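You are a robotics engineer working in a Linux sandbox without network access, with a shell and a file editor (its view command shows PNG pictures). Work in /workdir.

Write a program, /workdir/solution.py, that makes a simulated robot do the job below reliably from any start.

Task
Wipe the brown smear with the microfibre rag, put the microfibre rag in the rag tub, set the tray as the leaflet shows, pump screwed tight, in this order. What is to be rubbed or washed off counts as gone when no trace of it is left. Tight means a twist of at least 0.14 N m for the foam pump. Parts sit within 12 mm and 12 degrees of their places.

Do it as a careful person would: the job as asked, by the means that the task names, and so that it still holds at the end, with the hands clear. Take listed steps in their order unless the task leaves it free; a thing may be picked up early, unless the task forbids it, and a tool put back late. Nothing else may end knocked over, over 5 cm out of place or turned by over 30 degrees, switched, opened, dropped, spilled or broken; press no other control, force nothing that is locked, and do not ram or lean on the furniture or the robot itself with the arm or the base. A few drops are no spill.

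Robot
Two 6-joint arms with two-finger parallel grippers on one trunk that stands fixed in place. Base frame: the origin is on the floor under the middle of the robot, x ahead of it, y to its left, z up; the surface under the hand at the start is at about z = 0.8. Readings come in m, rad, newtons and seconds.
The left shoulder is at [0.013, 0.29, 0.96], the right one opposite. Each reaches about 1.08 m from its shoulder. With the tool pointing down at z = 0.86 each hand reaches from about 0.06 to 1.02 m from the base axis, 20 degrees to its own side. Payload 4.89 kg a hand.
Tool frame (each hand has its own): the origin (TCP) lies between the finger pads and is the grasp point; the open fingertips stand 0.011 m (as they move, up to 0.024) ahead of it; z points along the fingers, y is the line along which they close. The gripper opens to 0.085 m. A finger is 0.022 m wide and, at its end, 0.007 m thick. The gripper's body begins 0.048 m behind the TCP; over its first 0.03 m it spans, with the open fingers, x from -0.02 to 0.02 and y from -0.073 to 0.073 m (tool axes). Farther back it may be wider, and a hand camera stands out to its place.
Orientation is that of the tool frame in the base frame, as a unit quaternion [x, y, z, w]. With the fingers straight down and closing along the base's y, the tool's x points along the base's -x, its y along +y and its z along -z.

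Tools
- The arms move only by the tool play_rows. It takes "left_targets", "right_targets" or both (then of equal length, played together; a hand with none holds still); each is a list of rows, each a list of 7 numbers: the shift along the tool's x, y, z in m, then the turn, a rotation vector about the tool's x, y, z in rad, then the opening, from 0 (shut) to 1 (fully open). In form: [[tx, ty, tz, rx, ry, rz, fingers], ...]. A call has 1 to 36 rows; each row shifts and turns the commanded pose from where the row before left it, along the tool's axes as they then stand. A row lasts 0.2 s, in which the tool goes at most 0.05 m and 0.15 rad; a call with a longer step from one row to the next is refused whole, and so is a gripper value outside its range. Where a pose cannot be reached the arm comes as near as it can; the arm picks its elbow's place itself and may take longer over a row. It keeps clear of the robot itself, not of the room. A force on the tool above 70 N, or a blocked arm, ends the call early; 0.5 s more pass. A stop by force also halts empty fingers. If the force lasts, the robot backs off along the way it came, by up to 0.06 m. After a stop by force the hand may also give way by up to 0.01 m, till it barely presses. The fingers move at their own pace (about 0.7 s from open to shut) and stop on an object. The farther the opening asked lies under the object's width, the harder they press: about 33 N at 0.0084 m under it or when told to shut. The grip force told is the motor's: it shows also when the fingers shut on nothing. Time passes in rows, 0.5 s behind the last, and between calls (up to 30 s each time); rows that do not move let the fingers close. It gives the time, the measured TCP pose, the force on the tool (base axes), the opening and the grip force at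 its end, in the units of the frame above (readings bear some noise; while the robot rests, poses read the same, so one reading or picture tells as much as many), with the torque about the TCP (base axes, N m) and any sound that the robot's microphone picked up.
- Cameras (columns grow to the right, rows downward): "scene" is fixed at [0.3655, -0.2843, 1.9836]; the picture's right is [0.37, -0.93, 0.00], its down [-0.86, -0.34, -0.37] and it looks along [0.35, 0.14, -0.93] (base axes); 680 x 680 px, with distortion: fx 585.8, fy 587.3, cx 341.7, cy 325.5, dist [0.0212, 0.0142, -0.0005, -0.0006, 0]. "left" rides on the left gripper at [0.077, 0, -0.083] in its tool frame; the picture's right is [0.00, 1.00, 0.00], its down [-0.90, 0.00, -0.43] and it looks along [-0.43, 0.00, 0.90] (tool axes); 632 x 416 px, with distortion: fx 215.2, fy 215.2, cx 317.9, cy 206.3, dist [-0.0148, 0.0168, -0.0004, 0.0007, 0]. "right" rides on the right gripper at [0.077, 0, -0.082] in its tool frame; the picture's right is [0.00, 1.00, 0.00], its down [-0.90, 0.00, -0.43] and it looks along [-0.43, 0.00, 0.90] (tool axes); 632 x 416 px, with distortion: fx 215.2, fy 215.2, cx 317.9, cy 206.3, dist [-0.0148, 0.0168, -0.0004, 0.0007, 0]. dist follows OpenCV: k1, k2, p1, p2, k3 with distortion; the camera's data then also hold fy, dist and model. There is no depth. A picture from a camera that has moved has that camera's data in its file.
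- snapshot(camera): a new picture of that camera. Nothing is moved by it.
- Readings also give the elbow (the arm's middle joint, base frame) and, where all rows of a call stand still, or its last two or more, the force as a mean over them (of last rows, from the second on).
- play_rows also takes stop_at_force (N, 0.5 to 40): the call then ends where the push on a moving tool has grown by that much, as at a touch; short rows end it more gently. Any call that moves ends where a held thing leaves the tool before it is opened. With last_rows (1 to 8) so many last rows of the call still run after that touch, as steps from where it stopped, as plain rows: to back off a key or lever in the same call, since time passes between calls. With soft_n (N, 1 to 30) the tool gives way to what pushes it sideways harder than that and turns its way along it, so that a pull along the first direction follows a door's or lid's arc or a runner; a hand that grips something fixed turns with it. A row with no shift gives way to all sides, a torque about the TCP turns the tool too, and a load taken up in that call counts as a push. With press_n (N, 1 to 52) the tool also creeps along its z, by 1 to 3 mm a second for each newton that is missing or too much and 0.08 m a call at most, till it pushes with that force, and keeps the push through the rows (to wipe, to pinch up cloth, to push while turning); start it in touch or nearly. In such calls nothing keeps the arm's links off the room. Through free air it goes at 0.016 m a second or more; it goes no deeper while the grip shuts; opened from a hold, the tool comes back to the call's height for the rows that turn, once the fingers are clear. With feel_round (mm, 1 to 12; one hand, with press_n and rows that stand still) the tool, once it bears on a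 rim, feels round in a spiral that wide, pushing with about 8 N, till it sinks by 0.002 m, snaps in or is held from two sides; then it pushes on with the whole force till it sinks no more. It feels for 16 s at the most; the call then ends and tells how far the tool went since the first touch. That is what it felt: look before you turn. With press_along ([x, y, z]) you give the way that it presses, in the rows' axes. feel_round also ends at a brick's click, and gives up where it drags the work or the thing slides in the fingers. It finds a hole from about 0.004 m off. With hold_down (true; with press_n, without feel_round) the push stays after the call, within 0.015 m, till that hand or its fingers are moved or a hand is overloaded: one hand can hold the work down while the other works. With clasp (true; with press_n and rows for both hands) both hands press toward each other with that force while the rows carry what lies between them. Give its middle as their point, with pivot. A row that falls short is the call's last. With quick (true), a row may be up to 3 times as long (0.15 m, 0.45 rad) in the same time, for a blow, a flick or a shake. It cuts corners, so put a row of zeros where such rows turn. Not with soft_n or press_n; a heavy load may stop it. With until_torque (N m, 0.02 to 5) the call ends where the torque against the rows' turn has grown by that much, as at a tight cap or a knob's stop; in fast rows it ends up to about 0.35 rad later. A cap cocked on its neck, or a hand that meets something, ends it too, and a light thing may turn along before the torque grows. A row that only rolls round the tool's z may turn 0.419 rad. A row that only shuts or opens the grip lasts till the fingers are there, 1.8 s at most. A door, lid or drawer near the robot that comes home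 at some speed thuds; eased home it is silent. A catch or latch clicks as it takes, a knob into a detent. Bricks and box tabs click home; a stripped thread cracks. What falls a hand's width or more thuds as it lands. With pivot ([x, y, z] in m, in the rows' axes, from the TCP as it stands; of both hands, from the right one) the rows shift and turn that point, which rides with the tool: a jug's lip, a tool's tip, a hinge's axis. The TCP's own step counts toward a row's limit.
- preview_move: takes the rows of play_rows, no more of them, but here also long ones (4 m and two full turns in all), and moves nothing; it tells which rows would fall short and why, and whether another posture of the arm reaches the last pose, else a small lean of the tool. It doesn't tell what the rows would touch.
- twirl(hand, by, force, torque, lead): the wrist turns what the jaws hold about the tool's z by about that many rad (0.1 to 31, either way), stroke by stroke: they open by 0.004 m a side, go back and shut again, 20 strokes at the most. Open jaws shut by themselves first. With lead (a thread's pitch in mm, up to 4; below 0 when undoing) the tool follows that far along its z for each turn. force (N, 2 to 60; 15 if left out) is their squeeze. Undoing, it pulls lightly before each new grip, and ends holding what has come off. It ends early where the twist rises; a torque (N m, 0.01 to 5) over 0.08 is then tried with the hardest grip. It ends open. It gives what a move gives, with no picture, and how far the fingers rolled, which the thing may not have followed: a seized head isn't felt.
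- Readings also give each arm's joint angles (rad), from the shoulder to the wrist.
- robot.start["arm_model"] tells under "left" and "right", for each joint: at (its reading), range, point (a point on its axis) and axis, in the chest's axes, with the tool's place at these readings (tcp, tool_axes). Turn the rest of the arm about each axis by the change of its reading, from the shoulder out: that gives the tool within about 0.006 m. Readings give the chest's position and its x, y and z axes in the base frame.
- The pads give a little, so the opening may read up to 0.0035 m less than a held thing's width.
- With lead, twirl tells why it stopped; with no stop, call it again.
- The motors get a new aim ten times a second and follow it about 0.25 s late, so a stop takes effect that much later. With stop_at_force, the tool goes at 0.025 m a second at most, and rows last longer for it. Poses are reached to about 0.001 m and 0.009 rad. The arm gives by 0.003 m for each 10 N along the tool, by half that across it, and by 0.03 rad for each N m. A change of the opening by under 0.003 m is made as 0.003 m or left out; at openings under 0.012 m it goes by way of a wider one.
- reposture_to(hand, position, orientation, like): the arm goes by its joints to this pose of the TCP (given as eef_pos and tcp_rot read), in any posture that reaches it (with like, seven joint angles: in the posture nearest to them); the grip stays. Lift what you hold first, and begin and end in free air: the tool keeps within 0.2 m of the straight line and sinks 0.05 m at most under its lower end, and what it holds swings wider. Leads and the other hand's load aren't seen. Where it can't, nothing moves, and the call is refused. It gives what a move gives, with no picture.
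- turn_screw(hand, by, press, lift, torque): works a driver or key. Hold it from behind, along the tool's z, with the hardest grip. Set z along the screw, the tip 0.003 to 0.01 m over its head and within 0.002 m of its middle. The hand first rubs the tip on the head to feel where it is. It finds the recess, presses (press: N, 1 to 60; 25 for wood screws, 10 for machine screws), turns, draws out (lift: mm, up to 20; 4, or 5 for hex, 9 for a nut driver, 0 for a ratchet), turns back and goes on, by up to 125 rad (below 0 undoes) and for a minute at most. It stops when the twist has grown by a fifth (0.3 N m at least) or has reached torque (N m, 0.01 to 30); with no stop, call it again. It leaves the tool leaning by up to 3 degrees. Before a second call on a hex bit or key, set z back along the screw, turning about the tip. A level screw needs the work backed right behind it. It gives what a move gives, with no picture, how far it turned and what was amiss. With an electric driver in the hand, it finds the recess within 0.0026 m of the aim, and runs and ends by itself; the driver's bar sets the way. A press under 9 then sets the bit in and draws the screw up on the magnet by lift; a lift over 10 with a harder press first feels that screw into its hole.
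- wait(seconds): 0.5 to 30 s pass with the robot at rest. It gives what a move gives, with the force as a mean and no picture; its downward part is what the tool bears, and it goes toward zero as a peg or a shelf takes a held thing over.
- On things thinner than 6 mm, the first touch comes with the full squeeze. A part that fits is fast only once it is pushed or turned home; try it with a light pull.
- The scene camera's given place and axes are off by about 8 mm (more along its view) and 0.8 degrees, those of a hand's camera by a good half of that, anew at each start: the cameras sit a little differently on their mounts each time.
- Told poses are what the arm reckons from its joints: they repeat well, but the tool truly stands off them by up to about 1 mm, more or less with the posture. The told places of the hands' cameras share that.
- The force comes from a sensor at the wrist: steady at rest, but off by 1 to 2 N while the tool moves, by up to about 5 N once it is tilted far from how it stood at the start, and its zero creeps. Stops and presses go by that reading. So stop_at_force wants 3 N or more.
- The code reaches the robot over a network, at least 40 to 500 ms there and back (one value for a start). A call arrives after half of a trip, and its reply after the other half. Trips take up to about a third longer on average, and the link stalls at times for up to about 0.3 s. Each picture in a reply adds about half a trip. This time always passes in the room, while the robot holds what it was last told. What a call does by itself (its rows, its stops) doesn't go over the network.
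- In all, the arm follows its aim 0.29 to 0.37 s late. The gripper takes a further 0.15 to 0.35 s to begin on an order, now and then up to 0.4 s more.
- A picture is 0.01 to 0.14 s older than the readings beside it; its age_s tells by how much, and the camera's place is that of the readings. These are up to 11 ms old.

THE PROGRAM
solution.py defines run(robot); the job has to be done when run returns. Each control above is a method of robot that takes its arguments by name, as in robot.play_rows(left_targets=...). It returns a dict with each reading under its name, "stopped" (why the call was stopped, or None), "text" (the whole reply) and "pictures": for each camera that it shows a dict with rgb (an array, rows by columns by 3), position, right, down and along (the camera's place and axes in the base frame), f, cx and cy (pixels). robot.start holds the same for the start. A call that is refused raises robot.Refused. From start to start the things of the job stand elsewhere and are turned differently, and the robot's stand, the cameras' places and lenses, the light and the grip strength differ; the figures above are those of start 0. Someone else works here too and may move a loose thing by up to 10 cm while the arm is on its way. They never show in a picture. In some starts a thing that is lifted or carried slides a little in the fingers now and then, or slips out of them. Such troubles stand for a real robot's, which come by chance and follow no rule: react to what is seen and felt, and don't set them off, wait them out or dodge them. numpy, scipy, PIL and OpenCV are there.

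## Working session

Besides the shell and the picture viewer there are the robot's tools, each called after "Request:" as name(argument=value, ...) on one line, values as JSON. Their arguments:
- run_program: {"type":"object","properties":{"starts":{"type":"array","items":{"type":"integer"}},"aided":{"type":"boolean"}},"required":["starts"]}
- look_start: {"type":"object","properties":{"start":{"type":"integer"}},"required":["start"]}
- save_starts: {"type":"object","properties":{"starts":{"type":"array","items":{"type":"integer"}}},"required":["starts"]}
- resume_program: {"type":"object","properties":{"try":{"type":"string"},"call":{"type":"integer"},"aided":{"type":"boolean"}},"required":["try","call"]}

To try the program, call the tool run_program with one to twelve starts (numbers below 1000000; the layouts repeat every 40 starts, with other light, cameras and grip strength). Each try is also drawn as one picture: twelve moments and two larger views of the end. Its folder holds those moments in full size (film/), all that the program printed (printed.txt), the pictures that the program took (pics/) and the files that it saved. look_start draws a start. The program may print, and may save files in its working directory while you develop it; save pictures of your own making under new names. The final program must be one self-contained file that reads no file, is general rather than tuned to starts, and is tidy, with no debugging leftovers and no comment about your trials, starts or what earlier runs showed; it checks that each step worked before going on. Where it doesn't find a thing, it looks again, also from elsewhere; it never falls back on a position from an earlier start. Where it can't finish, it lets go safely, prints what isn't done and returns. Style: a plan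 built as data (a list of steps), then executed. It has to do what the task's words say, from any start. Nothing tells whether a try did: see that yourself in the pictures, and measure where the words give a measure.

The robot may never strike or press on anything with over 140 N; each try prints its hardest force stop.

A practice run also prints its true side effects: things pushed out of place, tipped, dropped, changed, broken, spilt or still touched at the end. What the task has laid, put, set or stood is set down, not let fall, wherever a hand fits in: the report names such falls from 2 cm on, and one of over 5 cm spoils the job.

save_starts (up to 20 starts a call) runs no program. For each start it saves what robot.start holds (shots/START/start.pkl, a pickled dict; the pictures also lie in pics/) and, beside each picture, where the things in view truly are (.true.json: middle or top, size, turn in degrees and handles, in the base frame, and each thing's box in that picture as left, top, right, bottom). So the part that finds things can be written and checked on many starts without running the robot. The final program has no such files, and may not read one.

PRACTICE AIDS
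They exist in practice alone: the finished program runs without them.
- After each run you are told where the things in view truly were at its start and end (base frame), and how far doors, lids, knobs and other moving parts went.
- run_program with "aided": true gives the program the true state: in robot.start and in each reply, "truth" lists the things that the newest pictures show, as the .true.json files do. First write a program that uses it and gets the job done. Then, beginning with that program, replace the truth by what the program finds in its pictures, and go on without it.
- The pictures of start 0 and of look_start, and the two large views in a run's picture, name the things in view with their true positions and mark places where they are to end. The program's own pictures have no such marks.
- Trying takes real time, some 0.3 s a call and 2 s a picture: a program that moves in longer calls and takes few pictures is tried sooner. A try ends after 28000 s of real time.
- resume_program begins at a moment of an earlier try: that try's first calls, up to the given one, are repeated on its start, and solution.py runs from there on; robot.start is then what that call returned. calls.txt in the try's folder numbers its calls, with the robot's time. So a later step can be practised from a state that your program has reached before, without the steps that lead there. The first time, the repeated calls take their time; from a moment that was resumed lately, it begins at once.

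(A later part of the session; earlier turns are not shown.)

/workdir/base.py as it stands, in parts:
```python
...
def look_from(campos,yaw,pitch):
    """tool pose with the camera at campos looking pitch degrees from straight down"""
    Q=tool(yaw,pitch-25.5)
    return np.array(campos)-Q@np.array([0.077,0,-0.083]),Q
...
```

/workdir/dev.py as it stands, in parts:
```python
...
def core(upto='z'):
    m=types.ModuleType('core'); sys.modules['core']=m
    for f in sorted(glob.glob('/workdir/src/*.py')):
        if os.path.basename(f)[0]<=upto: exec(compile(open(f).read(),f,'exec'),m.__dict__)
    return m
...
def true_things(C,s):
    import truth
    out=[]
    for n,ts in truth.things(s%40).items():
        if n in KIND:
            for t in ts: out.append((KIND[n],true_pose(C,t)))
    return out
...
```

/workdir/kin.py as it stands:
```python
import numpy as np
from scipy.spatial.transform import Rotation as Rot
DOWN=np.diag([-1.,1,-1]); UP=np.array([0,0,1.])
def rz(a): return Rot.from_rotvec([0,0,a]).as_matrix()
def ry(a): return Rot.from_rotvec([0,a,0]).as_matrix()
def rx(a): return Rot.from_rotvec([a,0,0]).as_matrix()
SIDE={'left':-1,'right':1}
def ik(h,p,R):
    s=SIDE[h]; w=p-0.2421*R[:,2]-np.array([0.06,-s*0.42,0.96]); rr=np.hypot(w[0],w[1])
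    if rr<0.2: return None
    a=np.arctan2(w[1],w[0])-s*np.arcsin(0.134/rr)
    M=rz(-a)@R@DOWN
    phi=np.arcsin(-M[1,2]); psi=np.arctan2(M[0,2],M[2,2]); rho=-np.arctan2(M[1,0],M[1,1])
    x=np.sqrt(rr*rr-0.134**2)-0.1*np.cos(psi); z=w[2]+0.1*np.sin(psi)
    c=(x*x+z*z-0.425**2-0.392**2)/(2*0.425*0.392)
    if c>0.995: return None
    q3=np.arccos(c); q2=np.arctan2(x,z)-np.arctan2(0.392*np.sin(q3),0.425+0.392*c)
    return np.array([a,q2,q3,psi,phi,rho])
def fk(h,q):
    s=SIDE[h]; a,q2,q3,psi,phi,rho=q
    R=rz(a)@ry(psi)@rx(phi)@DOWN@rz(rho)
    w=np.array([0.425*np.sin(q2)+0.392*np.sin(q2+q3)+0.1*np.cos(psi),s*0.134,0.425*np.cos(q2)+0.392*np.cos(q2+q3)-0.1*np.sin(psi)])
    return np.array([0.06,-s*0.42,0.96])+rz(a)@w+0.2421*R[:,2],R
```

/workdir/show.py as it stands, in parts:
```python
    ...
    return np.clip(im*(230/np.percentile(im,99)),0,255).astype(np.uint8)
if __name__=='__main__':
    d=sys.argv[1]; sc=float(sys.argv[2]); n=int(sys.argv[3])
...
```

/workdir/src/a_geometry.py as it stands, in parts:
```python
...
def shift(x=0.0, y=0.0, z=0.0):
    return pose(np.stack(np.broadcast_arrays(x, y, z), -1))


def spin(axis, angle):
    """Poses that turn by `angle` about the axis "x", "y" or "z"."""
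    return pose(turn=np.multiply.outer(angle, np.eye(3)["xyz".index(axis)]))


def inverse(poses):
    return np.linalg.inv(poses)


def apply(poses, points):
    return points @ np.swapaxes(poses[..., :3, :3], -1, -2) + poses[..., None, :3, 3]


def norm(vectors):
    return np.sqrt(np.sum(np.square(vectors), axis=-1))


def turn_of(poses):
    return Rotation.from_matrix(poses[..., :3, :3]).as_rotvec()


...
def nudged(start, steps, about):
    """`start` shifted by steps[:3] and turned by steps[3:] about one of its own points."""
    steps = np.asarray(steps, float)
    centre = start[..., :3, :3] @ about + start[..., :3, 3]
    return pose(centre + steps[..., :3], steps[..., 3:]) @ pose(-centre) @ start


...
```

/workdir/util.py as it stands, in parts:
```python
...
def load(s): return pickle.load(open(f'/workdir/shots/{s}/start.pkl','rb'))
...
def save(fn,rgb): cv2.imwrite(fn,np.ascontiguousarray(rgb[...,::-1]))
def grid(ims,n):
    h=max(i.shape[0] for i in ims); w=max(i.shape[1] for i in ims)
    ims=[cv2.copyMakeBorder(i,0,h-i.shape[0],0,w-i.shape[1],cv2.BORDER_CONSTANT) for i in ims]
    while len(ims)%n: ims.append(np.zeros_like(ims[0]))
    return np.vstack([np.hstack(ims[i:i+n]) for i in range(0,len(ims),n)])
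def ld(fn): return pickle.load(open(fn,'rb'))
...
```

```bash
cd /workdir && cat > src/c_views.py <<'E'


# ------------------------------------------------------------------ pictures

class Camera:
    """What is learnt of a hand camera: how it sits on its mount, and how it sees the counter."""

    def __init__(self, hand):
        self.hand = hand
        self.correction = np.eye(4)
        self.counter_colour = None


class View:
    """One picture, freed of distortion and of the camera's colour cast."""

    def __init__(self, camera, picture):
        self.camera = camera
        self.told = np.eye(4)
        axes = np.array([picture["right"], picture["down"], picture["along"]], float).T
        self.told[:3, :3] = Rotation.from_matrix(axes).as_matrix()
        self.told[:3, 3] = picture["position"]
        self.focal = np.array([picture["f"], picture.get("fy", picture["f"])])
        self.centre = np.array([picture["cx"], picture["cy"]])
        lens = np.array([[self.focal[0], 0, self.centre[0]], [0, self.focal[1], self.centre[1]], [0, 0, 1]])
        self.shape = picture["rgb"].shape[:2]
        u, v = cv2.initUndistortRectifyMap(lens, np.array(picture.get("dist", [0.0] * 5), float), None, lens,
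                                           self.shape[::-1], cv2.CV_32FC1)
        self.rgb = cv2.remap(picture["rgb"].astype(np.float32), u, v, cv2.INTER_CUBIC,
                             borderMode=cv2.BORDER_REPLICATE).clip(0, 255)
        self.blind = (u < 1) | (v < 1) | (u > self.shape[1] - 2) | (v > self.shape[0] - 2)
        if camera.counter_colour is None:
            camera.counter_colour = self.counter_colour()
        self.colour = self.rgb / camera.counter_colour

    @property
    def pose(self):
        return self.told @ self.camera.correction

    @property
    def eye(self):
        return self.pose[:3, 3]

    def project(self, points):
        local = (points - self.eye) @ self.pose[:3, :3]
        return local[..., :2] / np.maximum(local[..., 2:], 1e-3) * self.focal + self.centre

    def rays(self, pixels):
        flat = (pixels - self.centre) / self.focal
        return np.concatenate([flat, np.ones_like(flat[..., :1])], -1) @ self.pose[:3, :3].T

    def on_level(self, pixels, level):
        """Where the pixels' rays meet the height `level`."""
        rays = self.rays(pixels)
        return self.eye + rays * ((level - self.eye[2]) / np.minimum(rays[..., 2], -1e-3))[..., None]

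    def counter_colour(self):
        rows, columns = np.mgrid[0:self.shape[0] * 3 // 5:4, 0:self.shape[1]:4]
        x, y, _ = self.on_level(np.stack([columns, rows], -1), COUNTER).reshape(-1, 3).T
        colours = self.rgb[rows, columns].reshape(-1, 3)[(x > 0.45) & (x < 1.0) & (y > -0.65) & (y < 0.4)]
        bright = colours[colours.sum(1) > np.percentile(colours.sum(1), 35)]
        return np.median(bright, axis=0).astype(np.float32)


def sampled(image, pixels, outside=0.0):
    """The image's values at a grid of pixel positions."""
    return cv2.remap(image, pixels.astype(np.float32), None, cv2.INTER_LINEAR,
                     borderMode=cv2.BORDER_CONSTANT, borderValue=outside)


def silhouette(view, part, where):
    """The part's corners that lie on its outline in the picture, in their order, and their pixels."""
    pixels = view.project(apply(where, part.corners)).clip(-4000, 4000)
    order = cv2.convexHull(pixels.astype(np.float32), returnPoints=False)[:, 0]
    return part.corners[order], pixels[order]


def outline(view, model, where, spacing=3.0):
    """Points along the visible outlines of a model's parts, their outward normals, and the parts."""
    eye = apply(inverse(where), view.eye[None])[0]
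    found = []
    for part in model.parts:
        if part.role == "bulk" or (part.flat and (eye - part.middle[:3, 3]) @ part.at[:3, 2]
                                   < 0.25 * norm(eye - part.middle[:3, 3])):
            continue
        corners, pixels = silhouette(view, part, where)
        sides = np.roll(pixels, -1, 0) - pixels
        ends = np.r_[0, np.cumsum(norm(sides))]
        along = np.linspace(0, ends[-1], int(np.clip(ends[-1] / spacing, 6, 150)), endpoint=False)
        k = np.searchsorted(ends, along, side="right") - 1
        share = ((along - ends[k]) / norm(sides)[k])[:, None]
        points = corners[k] * (1 - share) + np.roll(corners, -1, 0)[k] * share
        normals = sides[k] @ np.array([[0, -1], [1, 0]]) / norm(sides)[k, None]
        keep = np.ones(len(points), bool)
        for other in model.solids:
            if other is not part and not part.flat:
                keep &= ~screens(other, eye, points, 10.0 if other.paints[0] == part.paints[0] else 1.0)
        found.append((part, points[keep], normals[keep]))
    return [entry for entry in found if len(entry[1])]


def screens(part, eye, points, depth):
    """Whether the sight lines to the points, drawn out `depth` times, pass through a part."""
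    planes = part.hull.equations
    height = planes[:, :3] @ eye + planes[:, 3] - 3e-4
    rate = (points - eye) @ planes[:, :3].T
    cut = -height / np.where(np.abs(rate) < 1e-9, 1e-9, rate)
    enters = np.where(rate < 0, cut, 0.0).max(1)
    return enters < np.minimum(np.where(rate >= 0, cut, np.inf).min(1), depth)
E
cat > t1.py <<'E'
import dev,time,cv2,numpy as np
from util import ld,save,grid,bright
C=dev.core('c')
def edges(view,model,where,R,roles):
    out=[]
    s=np.arange(-R-2,R+2.01,0.5)
    for part,pts,n in C.outline(view,model,where):
        if part.role not in roles: continue
        px=view.project(C.apply(where,pts)); t=n[:,::-1]*[1,-1]
        g=px[:,None]+s[None,:,None]*n[:,None]
        prof=sum(C.sampled(view.colour,g+k*t[:,None]) for k in(-1,0,1))/3
        if part.role=='line':
            L=prof[...,0]+prof[...,1]; st=L[:,4:-4]-np.maximum(L[:,:-8],L[:,8:]); ok=L[:,4:-4]>0
            sm=2*L[:,4:-4]-L[:,:-8]-L[:,8:]
        else:
            st=sm=C.norm(prof[:,6:-2]-prof[:,2:-6])
        k=np.clip(st.argmax(1),1,st.shape[1]-2); i=np.arange(len(k))
        a,b,c=sm[i,k-1],sm[i,k],sm[i,k+1]
        off=s[4:-4][k]+0.5*np.clip((a-c)/(2*(a-2*b+c)-1e-6),-1,1)
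        good=(st[i,k]>0.08)&(px[:,1]<240)&(px[:,1]>3)&(px[:,0]>3)&(px[:,0]<628)
        out.append((part,pts[good],n[good],(px+off[:,None]*n)[good]))
    return out
def calib(s,names='L2 L3 L4 R2 R3 R4'.split(),show=False):
    cams={h:C.Camera(h) for h in 'LR'}
    for h in 'LR': C.View(cams[h],ld(f'runs/013_start{s}/{h}0.pkl')['cam'])
    views=[C.View(cams[n[0]],ld(f'runs/013_start{s}/{n}.pkl')['cam']) for n in names]
    T0=[T for k,T in dev.true_things(C,s) if k=='tray'][0]; m=C.MODELS['tray']
    x=np.zeros(12+4+8)
    def setx(x):
        for i,h in enumerate('LR'): cams[h].correction=C.pose(x[6*i:6*i+3],x[6*i+3:6*i+6])
        for v in views: v.focal=np.array([215.2,215.2])*(1+x[22]); v.centre=np.array([317.9,206.3])
        return C.nudged(T0,[x[12],x[13],x[14],0,0,x[15]],np.zeros(3))
    def deform(part,p,x):
        p=p.copy(); c=part.at[:3,3]; j=m.parts.index(part)
        if j in(2,3,4): p[:,:2]=c[:2]+(p[:,:2]-c[:2])*(1+x[16]/.0315)
        if j in(3,4): p[:,0]+=x[17]; p[:,1]+=np.sign(c[1])*x[18]
        if j==6: p[:,0]+=x[19]+np.sign(p[:,0]-c[0])*x[20]; p[:,1]+=np.sign(p[:,1])*x[21]
        if j==0: top=p[:,2]>.012; p[top,:2]*=1+x[23]/.154
        return p
    sig=np.r_[[.005]*3,[.01]*3,[.005]*3,[.01]*3,.01,.01,.003,.05,[.003]*6,1e-5,.003]
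    for R in (8,5,3,2,2,2):
        T=setx(x); E=[(v,e) for v in views for e in edges(v,m,T,R,('line','solid'))]
        def res(x):
            T=setx(x); return np.concatenate([np.sum((v.project(C.apply(T,deform(part,p,x)))-q)*n,1) for v,(part,p,n,q) in E])
        for it in range(3):
            r=res(x); J=np.stack([(res(x+d*1e-5)-r)/1e-5 for d in np.eye(len(x))],1)
            w=1/(1+(r/(R/5))**2)**2/4
            x-=np.linalg.solve(J.T@(w[:,None]*J)+np.diag(sig**-2.),J.T@(w*r)+x/sig**2)
    r=res(x); print(s,len(r),round(np.median(abs(r)),3),np.round(x*1000,1))
    if show:
        ims=[]
        for v in views:
            im=cv2.resize(bright(v.rgb)[:260,150:480],None,fx=1.6,fy=1.6,interpolation=cv2.INTER_CUBIC)
            for vv,(part,p,n,q) in E:
                if vv is v:
                    rr=np.sum((v.project(C.apply(setx(x),deform(part,p,x)))-q)*n,1)
                    for a,b in zip(q,rr): cv2.circle(im,tuple(((a-[150,0]+.5)*1.6-.5).round().astype(int)),1,(0,255,0) if abs(b)<.4 else (255,0,0),-1)
            ims.append(im)
        save('v/a.png',grid(ims,3))
    setx(x); return cams
if __name__=='__main__':
    for s in (0,2,3,5,12,17,21,22,27,29,32,39): calib(s,show=s==0)
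E
python3 t1.py
```

```text
0 1504 0.214 [  0.3  -5.1   8.   -2.5   3.   -1.5  -0.8  -0.  -11.7   3.7  -1.7  -0.3  -0.4  -0.7  -3.2   6.3  -1.2   0.   -1.4   0.4  -0.5  -1.1  -0.   -0.3]
2 1313 0.15 [-0.4  2.3 -0.8 -3.6 -1.6 -5.3  3.2 -4.4 -0.4  3.  -0.9  6.5  0.5 -1.2 -5.5  2.  -1.1 -0.2 -1.3  0.1 -0.6 -0.8 -0.  -0.1]
3 1197 0.175 [ 5.9 -2.8 -0.3  1.6  5.3  7.6  3.1  3.9 -4.3 -9.4  2.3 -2.5  0.2 -0.1 -2.2 -4.4 -1.2  0.1 -1.6  0.5 -0.6 -0.9 -0.  -0.5]
5 1096 0.17 [-0.5 -1.9  1.1 -3.  -1.1  2.6  1.3  4.9 -6.2 -7.7 -1.7 -1.5  0.4 -0.  -0.6  7.8 -1.4 -0.3 -2.1  0.7 -0.8 -1.3 -0.  -1.5]
12 1328 0.187 [-0.8 -2.2  5.6 -3.4 -2.7 -9.6 -0.6  1.5 -4.9 -0.3 -0.3 -4.7  1.1  0.1 -0.5 -1.2 -1.2 -0.2 -1.5  0.3 -0.6 -0.8 -0.  -0.3]
17 1233 0.167 [ 3.4  4.5 -6.4 -5.8  5.5  7.1  1.  -3.7 -3.3  1.7 -3.3 -4.4  1.5  0.  -2.3 -8.8 -1.2 -0.1 -1.7  0.4 -0.7 -1.1 -0.  -0.6]
21 1437 0.16 [ 0.3 -1.3  3.  -2.6 -2.5 -5.5 -0.8 -1.5 -8.8 -5.8 -5.8  1.7  0.2  0.3 -3.   1.6 -1.2 -0.1 -1.6  0.3 -0.5 -1.  -0.  -0.4]
22 1483 0.144 [  1.6   3.6   2.2  -8.6  -1.7   0.1   0.8  -1.8 -10.9   1.8  -0.7  -6.8  -0.5  -0.6  -1.8   5.3  -1.2  -0.   -1.6   0.5  -0.6  -1.1  -0.   -0.7]
27 1163 0.189 [-0.3 -1.4 -7.5  4.9  0.9  1.7 -0.7  2.7  2.5 -6.   1.5  2.2 -0.7 -1.3 -3.4  3.5 -1.1 -0.2 -1.2  0.2 -0.5 -0.8 -0.   0.1]
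29 1522 0.149 [  0.1  -2.    7.1   1.7  -4.8  -1.7  -1.6  -0.9 -10.4  -4.4  -8.2  -7.9  -0.7   0.4  -0.6   1.2  -1.2   0.   -1.6   0.5  -0.6  -1.   -0.   -0.6]
32 1620 0.19 [ 1.8 -1.4  1.4 -3.6 -0.1 -4.7 -2.6 -0.5  9.  -3.4 -1.9 -0.3 -0.3  0.3  0.1  6.5 -1.1  0.2 -1.4  0.7 -0.6 -0.9  0.  -0.4]
39 1482 0.181 [ 5.5 -2.5 -1.3  4.4  1.   2.6 -1.7  2.3 -7.3 -6.1 -9.7 -0.3  0.   0.5 -2.9 -3.9 -1.4 -0.  -1.9  0.9 -0.7 -1.2 -0.  -1.4]
```

View /workdir/v/a.png

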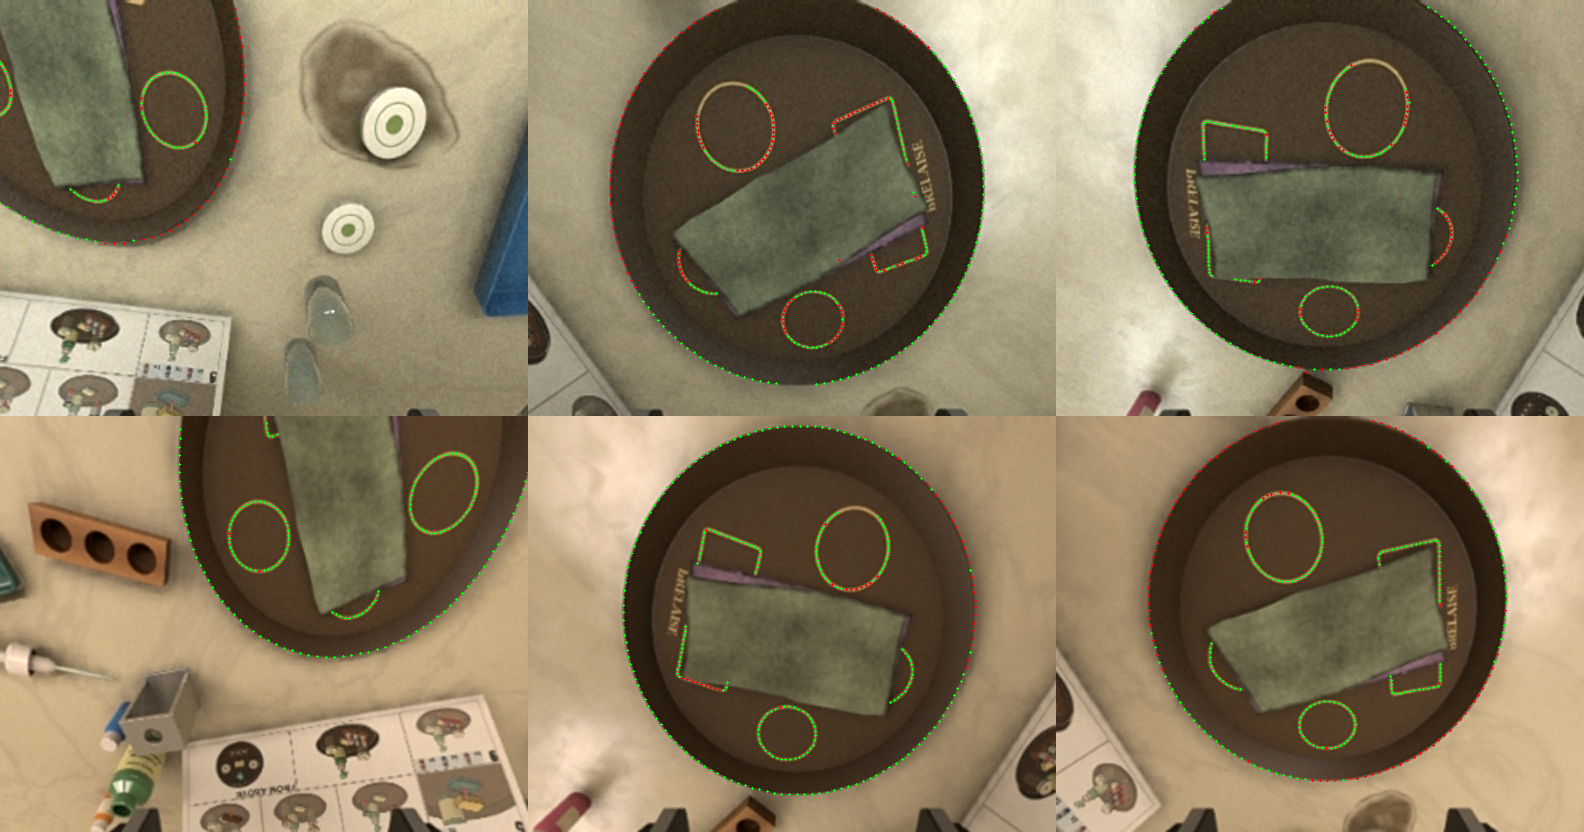

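```bash
cd /workdir && sed -i 's/.01,.01,.003,.05,\[.003\]\*6/.01,.01,.00002,.05,[.003]*6/' t1.py && python3 - <<'E'
import t1,pickle,numpy as np
cal={}
for s in (0,2,3,5,12,17,21,22,27,29,32,39):
    cams=t1.calib(s); cal[s]={h:c.correction for h,c in cams.items()}
pickle.dump(cal,open('cal.pkl','wb'))
E
```

```text
0 1475 0.24 [ -0.6  -3.5   4.7  -2.1   5.5  -1.3  -0.7   3.  -12.4   8.2   0.2  -0.6  -0.7  -0.2  -0.    8.3  -1.2  -0.1  -1.5   0.4  -0.6  -1.   -0.   -0.5]
2 1280 0.173 [-0.1  5.2 -6.  -3.4 -1.6 -6.7  2.5 -0.6 -4.8  3.1  1.7  7.3  0.3 -0.5 -0.   3.  -1.1 -0.  -1.2  0.2 -0.6 -0.8 -0.   0. ]
3 1172 0.184 [  5.8  -2.6  -0.3   0.9   4.8   9.3   3.4   4.1  -4.1 -10.3   0.8  -1.    0.4  -0.2  -0.   -6.4  -1.4  -0.1  -2.    1.   -0.8  -1.3  -0.   -1.5]
5 1116 0.162 [-0.6 -2.   0.5 -3.9 -0.9  2.2  1.2  5.2 -6.6 -7.5 -1.4 -1.8  0.4 -0.2 -0.   8.4 -1.4 -0.3 -2.2  0.8 -0.8 -1.4 -0.  -1.5]
12 1327 0.191 [-0.7 -2.1  5.2 -3.7 -2.8 -9.8 -0.6  1.8 -5.2 -0.3 -0.3 -4.7  1.1  0.1 -0.  -1.  -1.2 -0.2 -1.5  0.3 -0.6 -0.9 -0.  -0.4]
17 1224 0.177 [ 3.4  5.2 -7.9 -5.8  5.5  6.2  1.  -2.8 -4.6  1.6 -3.3 -4.9  1.5 -0.2 -0.  -8.2 -1.3 -0.2 -1.9  0.6 -0.7 -1.3 -0.  -1. ]
21 1425 0.187 [  0.5   0.1   1.4  -1.9  -2.9  -6.5  -1.    0.1 -10.3  -4.7  -5.    2.1   0.2   0.3  -0.    1.2  -1.3  -0.3  -1.7   0.4  -0.7  -1.1  -0.   -0.9]
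22 1477 0.14 [  1.7   4.1   1.1  -9.1  -1.8  -0.6   0.6  -0.9 -11.9   2.3  -0.2  -6.3  -0.5  -0.6  -0.    5.3  -1.3  -0.1  -1.7   0.6  -0.7  -1.1  -0.   -1. ]
27 1055 0.181 [ 0.   0.2 -9.5  1.2 -1.9  1.4 -0.8  3.9  0.7 -6.4  1.8  1.3 -0.6 -1.6 -0.   4.9 -1.2 -0.3 -1.6  0.4 -0.7 -1.  -0.  -0.5]
29 1518 0.149 [  0.1  -1.8   6.7   1.6  -4.9  -1.9  -1.6  -0.6 -10.7  -4.3  -8.1  -7.7  -0.7   0.4  -0.    1.2  -1.2   0.   -1.6   0.5  -0.6  -1.   -0.   -0.7]
32 1617 0.186 [ 1.7 -1.4  1.5 -3.4  0.  -4.8 -2.5 -0.5  9.1 -3.2 -2.  -0.4 -0.3  0.3  0.   6.5 -1.1  0.2 -1.4  0.7 -0.6 -0.9  0.  -0.4]
39 1453 0.176 [ 6.1 -1.6 -2.8  3.6 -0.9  2.3 -1.9  2.5 -8.9 -7.7 -9.2  2.   0.2  0.7 -0.  -4.7 -1.4 -0.2 -2.2  1.1 -0.8 -1.4 -0.  -1.9]
```

```bash
cd /workdir && cat > t2.py <<'E'
import dev,time,cv2,numpy as np,sys,pickle
from util import ld,save,grid,bright
import t1; C=t1.C
m=C.MODELS['tray']
def deform(j,c,p,x):
    p=p.copy()
    if j in(2,3,4): p[:,:2]=c[:2]+(p[:,:2]-c[:2])*(1+x[0]/.0315)
    if j in(3,4): p[:,0]+=x[1]; p[:,1]+=np.sign(c[1])*x[2]
    if j==6: p[:,0]+=x[3]+np.sign(p[:,0]-c[0])*x[4]; p[:,1]+=np.sign(p[:,1])*x[5]
    if j==0: top=p[:,2]>.012; p[top,:2]*=1+x[6]/.154; p[top,2]+=x[7]
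    if j==2: p[:,0]+=x[8]
    return p
class S:
    def __init__(o,s,names):
        o.s=s; o.cams={h:C.Camera(h) for h in 'LR'}
        for h in 'LR': C.View(o.cams[h],ld(f'runs/013_start{s}/{h}0.pkl')['cam'])
        o.views=[C.View(o.cams[n[0]],ld(f'runs/013_start{s}/{n}.pkl')['cam']) for n in names]
        o.T0=[T for k,T in dev.true_things(C,s) if k=='tray'][0]; o.x=np.zeros(22)
    def set(o,x):
        for i,h in enumerate('LR'): o.cams[h].correction=C.pose(x[6*i:6*i+3],x[6*i+3:6*i+6])
        for v in o.views:
            k=16+3*'LR'.index(v.camera.hand); v.focal=np.array([215.2,215.2])*(1+x[k]); v.centre=np.array([317.9,206.3])+215*x[k+1:k+3]
        return C.nudged(o.T0,[x[12],x[13],x[14],0,0,x[15]],np.zeros(3))
    def res(o,x,sh):
        T=o.set(x); return np.concatenate([np.sum((v.project(C.apply(T,deform(m.parts.index(part),part.at[:3,3],p,sh)))-q)*n,1) for v,(part,p,n,q) in o.E])
def run(lens,zs):
    ss=[S(s,'L0 L1 L2 L3 L4 R0 R1 R2 R3 R4'.split()) for s in (0,2,3,5,12,17,21,22,27,29,32,39)]
    sh=np.array([-1.2,0,-1.6,.5,-.6,-1,0,0,0])/1000
    sig=np.r_[[.005]*3,[.01]*3,[.005]*3,[.01]*3,.01,.01,zs,.05,[lens]*6]
    for R in (8,5,3,2,2,2):
        for o in ss:
            T=o.set(o.x); o.E=[(v,e) for v in o.views for e in t1.edges(v,m,T,R,('line','solid'))]
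        for it in range(2):
            n=22*len(ss)+9; H=np.zeros((n,n)); g=np.zeros(n)
            for i,o in enumerate(ss):
                r=o.res(o.x,sh); J=np.stack([(o.res(o.x+d*1e-5,sh)-r)/1e-5 for d in np.eye(22)]+[(o.res(o.x,sh+d*1e-5)-r)/1e-5 for d in np.eye(9)],1)
                w=1/(1+(r/(R/4))**2)**2/4; idx=np.r_[22*i:22*i+22,n-9:n]
                H[np.ix_(idx,idx)]+=J.T@(w[:,None]*J); g[idx]+=J.T@(w*r)
                H[idx[:22],idx[:22]]+=sig**-2.; g[idx[:22]]+=o.x/sig**2
            H[n-1,n-1]+=1e4
            d=np.linalg.solve(H,g); sh-=d[-9:]
            for i,o in enumerate(ss): o.x-=d[22*i:22*i+22]
    for o in ss: r=o.res(o.x,sh); print(o.s,len(r),round(np.median(abs(r)),3),np.round(o.x*1000,1))
    print('shape',np.round(sh*1000,2)); return ss
if __name__=='__main__':
    run(1e-6,1e-4); run(.01,1e-4)
E
time python3 t2.py
```

```text
0 1806 0.202 [ -0.4  -2.2   7.7   3.8   4.8  -2.5  -2.   -0.2 -12.4   1.    2.3  -0.9  -0.2  -0.9  -0.    9.4   0.    0.    0.   -0.   -0.   -0. ]
2 1644 0.218 [ 0.3  5.6 -2.4  1.1 -3.1 -7.3  2.6 -1.1 -2.2  7.3  0.7  6.   0.7 -1.3 -0.   3.1 -0.   0.  -0.  -0.  -0.   0. ]
3 1497 0.212 [ 5.7 -4.  -0.8 -3.3  7.6  4.7  3.   4.1 -4.4 -9.6  2.3 -1.5  0.4 -0.1 -0.  -3.9  0.  -0.  -0.  -0.  -0.  -0. ]
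5 1552 0.176 [-0.4 -2.1  0.3 -3.  -1.4  2.7  1.   5.4 -6.9 -6.6 -1.3 -1.6  0.4 -0.2  0.   7.7  0.  -0.  -0.  -0.   0.  -0. ]
12 1651 0.255 [  0.4  -2.8   7.   -3.1  -5.5 -12.   -1.6   2.1  -3.8   2.7   0.7  -4.8   1.6  -0.2   0.    0.2   0.   -0.   -0.   -0.    0.   -0. ]
17 1591 0.158 [ 2.7  4.5 -6.8 -6.6  8.9  5.   1.1 -2.4 -3.7  4.3 -3.  -6.   1.5 -0.  -0.  -7.  -0.  -0.  -0.  -0.  -0.  -0. ]
21 1734 0.184 [ 1.6 -0.3  2.4 -1.9 -6.  -6.7 -1.   0.2 -9.2 -2.6 -4.8  1.3  0.3  0.3 -0.   1.2 -0.   0.  -0.  -0.  -0.  -0. ]
22 1803 0.134 [  1.6   4.2   2.2  -7.6  -2.1   1.2   1.5  -0.2 -10.9   5.8  -2.5  -7.   -0.4  -0.5  -0.    4.3   0.   -0.   -0.   -0.   -0.   -0. ]
27 1480 0.147 [ 1.8 -0.5 -8.9  0.4 -7.4  3.5 -2.1  4.4  2.7 -2.6  5.6  2.  -0.5 -1.5 -0.   5.  -0.  -0.  -0.  -0.  -0.  -0. ]
29 1870 0.141 [-0.2 -1.5  8.6  4.5 -4.4 -1.9 -1.6 -0.5 -9.2 -2.2 -7.7 -8.6 -0.5  0.4 -0.   1.9  0.  -0.   0.  -0.  -0.  -0. ]
32 1898 0.164 [ 3.3 -1.9  3.6 -1.9 -3.2 -7.9 -2.5  0.1 11.7  0.5 -1.3 -1.3 -0.   0.1  0.   7.8  0.  -0.  -0.   0.   0.   0. ]
39 1836 0.186 [  5.9  -1.4  -3.6   4.1   0.    2.2  -1.4   2.8 -10.1  -7.7 -10.9   0.2   0.2   0.8  -0.   -3.3  -0.   -0.    0.   -0.    0.   -0. ]
shape [-1.35 -0.37 -1.99  0.62 -0.77 -1.26 -0.37 -2.27 -1.2 ]
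0 1804 0.176 [ -1.8  -2.9   5.5   0.9   5.6  -1.1  -0.8   0.1  -7.6   3.8   2.   -0.4  -0.6  -0.2  -0.    9.    4.7  -3.5   1.  -14.    2.5  -0.8]
2 1641 0.213 [-0.1  4.6 -1.3  3.  -2.7 -6.8  2.6 -0.9 -1.1  6.9 -0.2  6.4  0.6 -1.1 -0.   2.6 -3.  -0.5 -5.  -3.6 -1.2  1.5]
3 1514 0.176 [ 4.5 -5.3 -1.6 -2.5  4.1  5.8  2.3  3.2 -2.6 -6.8  1.3 -1.9  0.4 -0.1 -0.  -3.4  3.5 -7.1 -5.5 -4.4 -3.5 -5.7]
5 1552 0.152 [-0.9 -2.7  0.1 -3.  -2.2  2.7  1.9  4.6 -5.  -5.  -1.7 -2.3  0.4 -0.3  0.   7.8  1.2 -2.3 -1.6 -5.2  2.4 -4.3]
12 1650 0.259 [  0.4  -2.8   5.7  -3.5  -6.2 -11.9  -0.7   2.3  -2.8   2.6   0.4  -4.2   1.7  -0.2   0.   -0.4   4.2  -0.5   0.3  -4.4   3.7   0.5]
17 1594 0.151 [ 2.   1.9 -4.9 -4.4  6.9  5.8  0.9 -2.5 -3.   4.9 -3.6 -6.   1.5 -0.  -0.  -7.3 -3.1 -5.4 -9.4 -1.9 -1.  -0.9]
21 1731 0.168 [ 1.6 -0.6  3.  -1.5 -5.7 -6.6 -1.5 -0.3 -7.1 -1.1 -7.   1.2  0.3  0.4 -0.   1.1 -1.6  0.4 -1.  -6.2 -4.4 -2.9]
22 1805 0.129 [ 1.1  3.7  2.6 -7.  -2.7  1.3  1.  -0.5 -9.2  7.9 -3.8 -7.1 -0.3 -0.5 -0.   4.4 -0.5 -2.2 -2.4 -4.7 -3.2 -3.1]
27 1481 0.136 [ 0.6 -0.9 -6.2  2.3 -6.   3.1 -2.2  4.3  3.4 -1.9  5.   2.  -0.5 -1.5 -0.   5.2 -9.2 -2.5 -2.7 -2.  -1.  -0.9]
29 1867 0.149 [-0.3 -1.1  8.   2.9 -4.9 -2.1 -1.8 -1.1 -7.9 -0.2 -8.5 -8.8 -0.5  0.4 -0.   2.1  1.4 -1.   3.  -3.5 -1.8 -3.8]
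32 1897 0.162 [ 2.8 -2.   3.  -1.9 -3.7 -7.9 -2.8  0.5 10.1 -1.  -0.3 -1.2 -0.   0.1  0.   8.2  2.  -2.2 -0.5  4.9  0.   2.7]
39 1838 0.22 [ 3.7 -1.1 -1.3  3.8 -1.9  2.2 -1.6  1.5 -8.4 -3.8 -9.9 -0.9 -0.2  0.4 -0.  -3.9 -6.2 -7.8  1.6 -3.   1.3 -7.8]
shape [-1.35 -0.39 -1.98  0.63 -0.78 -1.27 -0.4  -2.24 -1.22]
real	0m18.853s
user	0m31.637s
sys	0m0.987s
```

```bash
cd /workdir && python3 - <<'E'
import dev,pickle,cv2,numpy as np
from util import ld,save,grid,bright
C=dev.core('c'); cal=pickle.load(open('cal.pkl','rb'))
MOUNT=np.eye(4); MOUNT[:3,:3]=C.Rotation.from_matrix(np.array([[0,1,0],[-.9026,0,-.4305],[-.4305,0,.9026]]).T).as_matrix(); MOUNT[:3,3]=[.077,0,-.082]
ims=[]
for s,n in ((0,'L2'),(0,'R1'),(22,'R1'),(29,'L1')):
    cam=C.Camera(n[0]); v=C.View(cam,ld(f'runs/013_start{s}/{n}.pkl')['cam']); cam.correction=cal[s][n[0]]; v.told=MOUNT
    im=(np.clip(v.rgb/v.rgb.max(),0,1)**.6*255).astype(np.uint8); k=5
    im=cv2.resize(im[225:345,170:470],None,fx=k,fy=k,interpolation=cv2.INTER_CUBIC)
    for sg in(-1,1):
        P=np.array([[x,sg*y,z] for x in(-.011,.011) for y in(.0426,.0496) for z in(.011,-.0265)])
        for a in v.project(P): cv2.circle(im,tuple(((a-[170,225]+.5)*k-.5).round().astype(int)),2,(255,0,0),-1)
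    ims.append(np.hstack([im[:,:400],im[:,-400:]]))
save('v/a.png',grid(ims,2))
E
```

```text
(no output)
```

View /workdir/v/a.png

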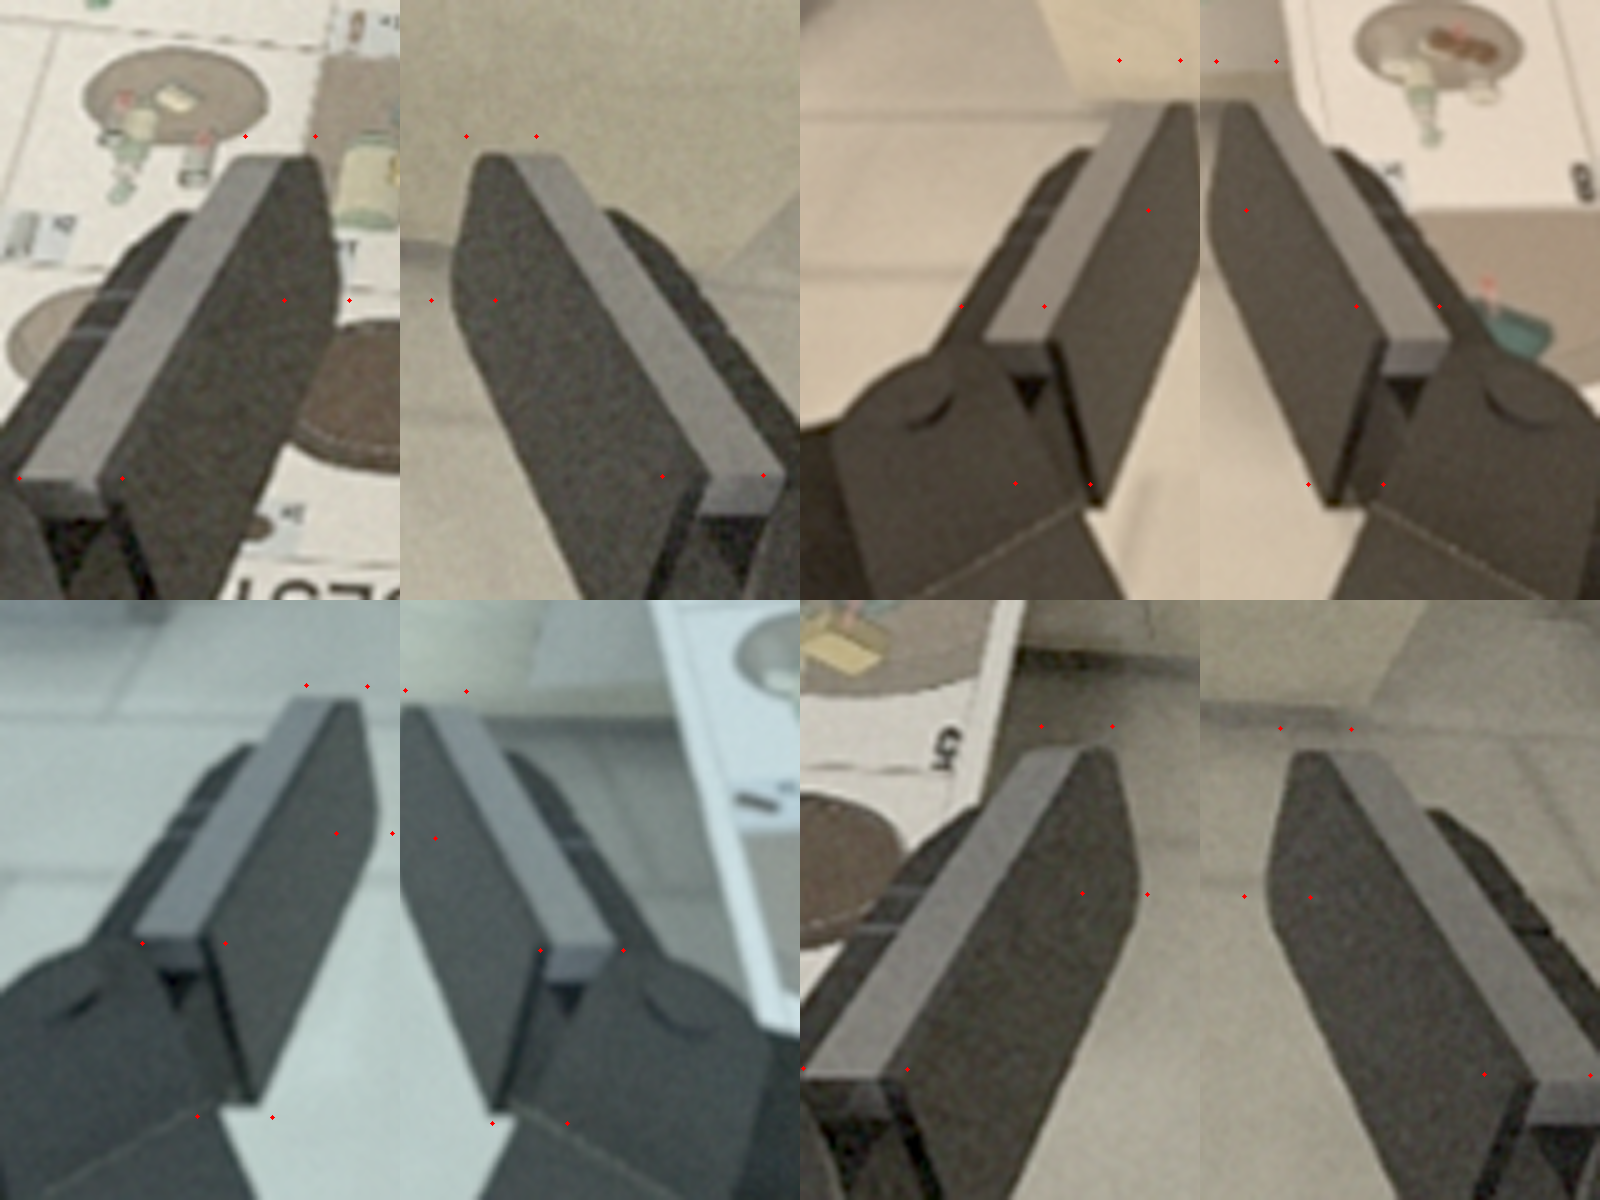

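```bash
cd /workdir && python3 - <<'E'
import dev,pickle,cv2,numpy as np
from util import *
import kin
from base import look_from
C=dev.core('c')
def tool(st,h): T=np.eye(4); T[:3,:3]=C.Rotation.from_quat(st[h+'_tcp_rot']).as_matrix(); T[:3,3]=st[h+'_eef_pos']; return T
def camp(c): T=np.eye(4); T[:3,:3]=C.Rotation.from_matrix(np.array([c['right'],c['down'],c['along']]).T).as_matrix(); T[:3,3]=c['position']; return T
Ms=[]
for s in range(40):
    st=load(s)
    for h in('left','right'): Ms.append(C.inverse(tool(st,h))@camp(st['pictures'][h]))
S=(0,2,3,5,12,17,21,22,27,29,32,39)
for s in S:
    for n in 'L0 L1 L2 L3 L4 R0 R1 R2 R3 R4'.split():
        d=ld(f'runs/013_start{s}/{n}.pkl'); h='left' if n[0]=='L' else 'right'; Ms.append(C.inverse(tool(d['st'],h))@camp(d['cam']))
Ms=np.array(Ms); M=np.eye(4); M[:3,3]=Ms[:,:3,3].mean(0); M[:3,:3]=C.Rotation.from_matrix(Ms[:,:3,:3]).mean().as_matrix(); print(np.round(M,5),np.degrees(np.arcsin(M[0,2])))
for n,v in (('L0',look_from([0.42,0.25,1.22],0,18)),('R1',look_from([0.70,-0.58,1.2],0,40)),('R2',look_from([0.68,-0.22,1.2],-10,38))):
    h='left' if n[0]=='L' else 'right'; A=[];B=[];F=[]
    for s in S:
        d=ld(f'runs/013_start{s}/{n}.pkl'); t=tool(d['st'],h); c=camp(d['cam'])@C.inverse(M)
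        j=np.array(d['st'][h+'_joint angles']); am=load(s)['arm_model'][h]
        if s==0 and n=='L0': print({k:(v if k!='joints' else v[:2]) for k,v in am.items()})
        T=np.eye(4); T[:3,:3]=np.array(am['tool_axes']).T; T[:3,3]=am['tcp']
        G=np.eye(4)
        for jj,a in zip(am['joints'],j): G=G@C.pose(jj['point'],np.array(jj['axis'])*(a-jj['at']))@C.pose(-np.array(jj['point']))
        f=C.shift(z=.96)@G@T
        Tc=np.eye(4); Tc[:3,:3]=v[1]; Tc[:3,3]=v[0]
        A.append(np.r_[t[:3,3]-Tc[:3,3],C.turn_of(t@C.inverse(Tc))]); B.append(np.r_[c[:3,3]-Tc[:3,3],C.turn_of(c@C.inverse(Tc))]); F.append(np.r_[f[:3,3]-Tc[:3,3],C.turn_of(f@C.inverse(Tc))])
    A,B,F=np.array(A)*1000,np.array(B)*1000,np.array(F)*1000
    print(n,'tool',A.mean(0).round(1),A.std(0).round(2),'cam',B.std(0).round(2),'A-B',(A-B).std(0).round(2),'A-F',(A-F).std(0).round(2),'B-F',(B-F).std(0).round(2))
E
```

```text
[[-0.0001 -0.9028 -0.43    0.0769]
 [ 1.     -0.0001 -0.0001 -0.    ]
 [ 0.     -0.43    0.9028 -0.0822]
 [ 0.      0.      0.      1.    ]] -25.469188979858878
{'at': [0.3468, -0.04957, 0.0, 1.50046, 1.45107, 1.57062, 0.34645], 'range': [[-2.96706, 2.96706], [-1.65806, 1.95477], [0.0, 0.0], [0.03491, 2.86234], [-1.15192, 4.76475], [-2.96706, 2.96706], [-3.05433, 3.05433]], 'point': [[0.06, 0.42, 0.0], [0.0131, 0.2902, 0.0], [0.0131, 0.2902, 0.0], [0.0378, 0.4206, 0.4245], [0.4038, 0.2883, 0.4714], [0.3606, 0.1688, 0.4714], [0.4547, 0.1348, 0.3714]], 'axis': [[0.0, 0.0, -1.0], [0.34, 0.9404, 0.0], [0.0, 0.0, 0.0], [0.34, 0.9404, 0.0], [-0.34, -0.9404, 0.0], [0.9404, -0.34, 0.0003], [-0.0002, 0.0003, 1.0]], 'slides': [False, False, False, False, False, False, False], 'tcp': [0.4547, 0.1348, 0.2294], 'tool_axes': [[-1.0, 0.0004, -0.0002], [0.0004, 1.0, -0.0003], [0.0002, -0.0003, -1.0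]]}Traceback (most recent call last):
  File "<stdin>", line 25, in <module>
KeyError: 'joints'
```

```bash
cd /workdir && python3 - <<'E'
import dev,pickle,cv2,numpy as np
from util import *
from base import look_from
C=dev.core('c')
def tool(st,h): T=np.eye(4); T[:3,:3]=C.Rotation.from_quat(st[h+'_tcp_rot']).as_matrix(); T[:3,3]=st[h+'_eef_pos']; return T
def camp(c): T=np.eye(4); T[:3,:3]=C.Rotation.from_matrix(np.array([c['right'],c['down'],c['along']]).T).as_matrix(); T[:3,3]=c['position']; return T
M=C.shift(.077,0,-.0822)@C.spin('y',-np.radians(25.47))@C.spin('z',np.pi/2); print(M)
S=(0,2,3,5,12,17,21,22,27,29,32,39)
for n,v in (('L0',look_from([0.42,0.25,1.22],0,18)),('R0',look_from([0.45,-0.45,1.22],0,18)),('R1',look_from([0.70,-0.58,1.2],0,40)),('R2',look_from([0.68,-0.22,1.2],-10,38))):
    h='left' if n[0]=='L' else 'right'; A=[];B=[];F=[]
    for s in S:
        d=ld(f'runs/013_start{s}/{n}.pkl'); t=tool(d['st'],h); c=camp(d['cam'])@C.inverse(M)
        j=np.array(d['st'][h+'_joint angles']); am=load(s)['arm_model'][h]
        T=np.eye(4); T[:3,:3]=np.array(am['tool_axes']).T; T[:3,3]=am['tcp']
        G=np.eye(4)
        for p,ax,at,a in zip(am['point'],am['axis'],am['at'],j): G=G@C.pose(p,np.array(ax)*(a-at))@C.pose(-np.array(p))
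        f=C.shift(z=.96)@G@T
        Tc=np.eye(4); Tc[:3,:3]=v[1]; Tc[:3,3]=v[0]
        A.append(np.r_[t[:3,3]-Tc[:3,3],C.turn_of(t@C.inverse(Tc))]); B.append(np.r_[c[:3,3]-Tc[:3,3],C.turn_of(c@C.inverse(Tc))]); F.append(np.r_[f[:3,3]-Tc[:3,3],C.turn_of(f@C.inverse(Tc))])
    A,B,F=np.array(A)*1000,np.array(B)*1000,np.array(F)*1000
    print(n,'tool',A.mean(0).round(1),A.std(0).round(2),'cam',B.std(0).round(2),'\n   A-B',(A-B).std(0).round(2),'A-F',(A-F).std(0).round(2),'B-F',(B-F).std(0).round(2))
E
```

```text
[[ 0.     -0.9028 -0.43    0.077 ]
 [ 1.      0.      0.      0.    ]
 [ 0.     -0.43    0.9028 -0.0822]
 [ 0.      0.      0.      1.    ]]
L0 tool [-0.2  0.1  0.   0.1 -0.8 -0.3] [0.28 0.29 0.22 2.69 1.63 1.72] cam [0.34 0.54 0.25 2.41 1.79 1.7 ] 
   A-B [0.42 0.35 0.12 0.72 1.32 1.09] A-F [0.24 0.19 0.37 0.38 1.34 1.05] B-F [0.45 0.29 0.39 0.55 1.15 0.69]
R0 tool [-0.2 -0.1  0.   1.5 -1.7  1.9] [0.3  0.3  0.4  2.04 2.07 2.6 ] cam [0.71 0.53 0.47 1.87 1.4  2.72] 
   A-B [0.86 0.59 0.36 1.28 1.57 0.72] A-F [0.26 0.36 0.35 0.47 0.78 1.26] B-F [0.81 0.54 0.3  1.39 1.4  1.42]
R1 tool [ 0.1 -0.3 -0.5 -1.2  4.9 -1.2] [0.58 0.94 0.49 2.86 1.69 3.42] cam [1.15 0.94 0.66 2.34 1.9  3.22] 
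   A-B [0.87 0.62 0.38 1.26 1.1  0.91] A-F [0.2  0.4  0.74 0.84 1.15 1.03] B-F [0.83 0.81 0.81 0.94 1.3  0.91]
R2 tool [-0.1  0.1 -0.1 -1.7 -2.7 -0.7] [0.89 0.34 0.89 3.19 2.37 3.21] cam [1.17 0.52 0.93 3.34 2.79 2.78] 
   A-B [0.91 0.55 0.23 1.48 1.18 1.56] A-F [0.28 0.39 0.86 0.77 1.89 1.1 ] B-F [0.95 0.71 0.77 1.11 1.59 1.3 ]
```

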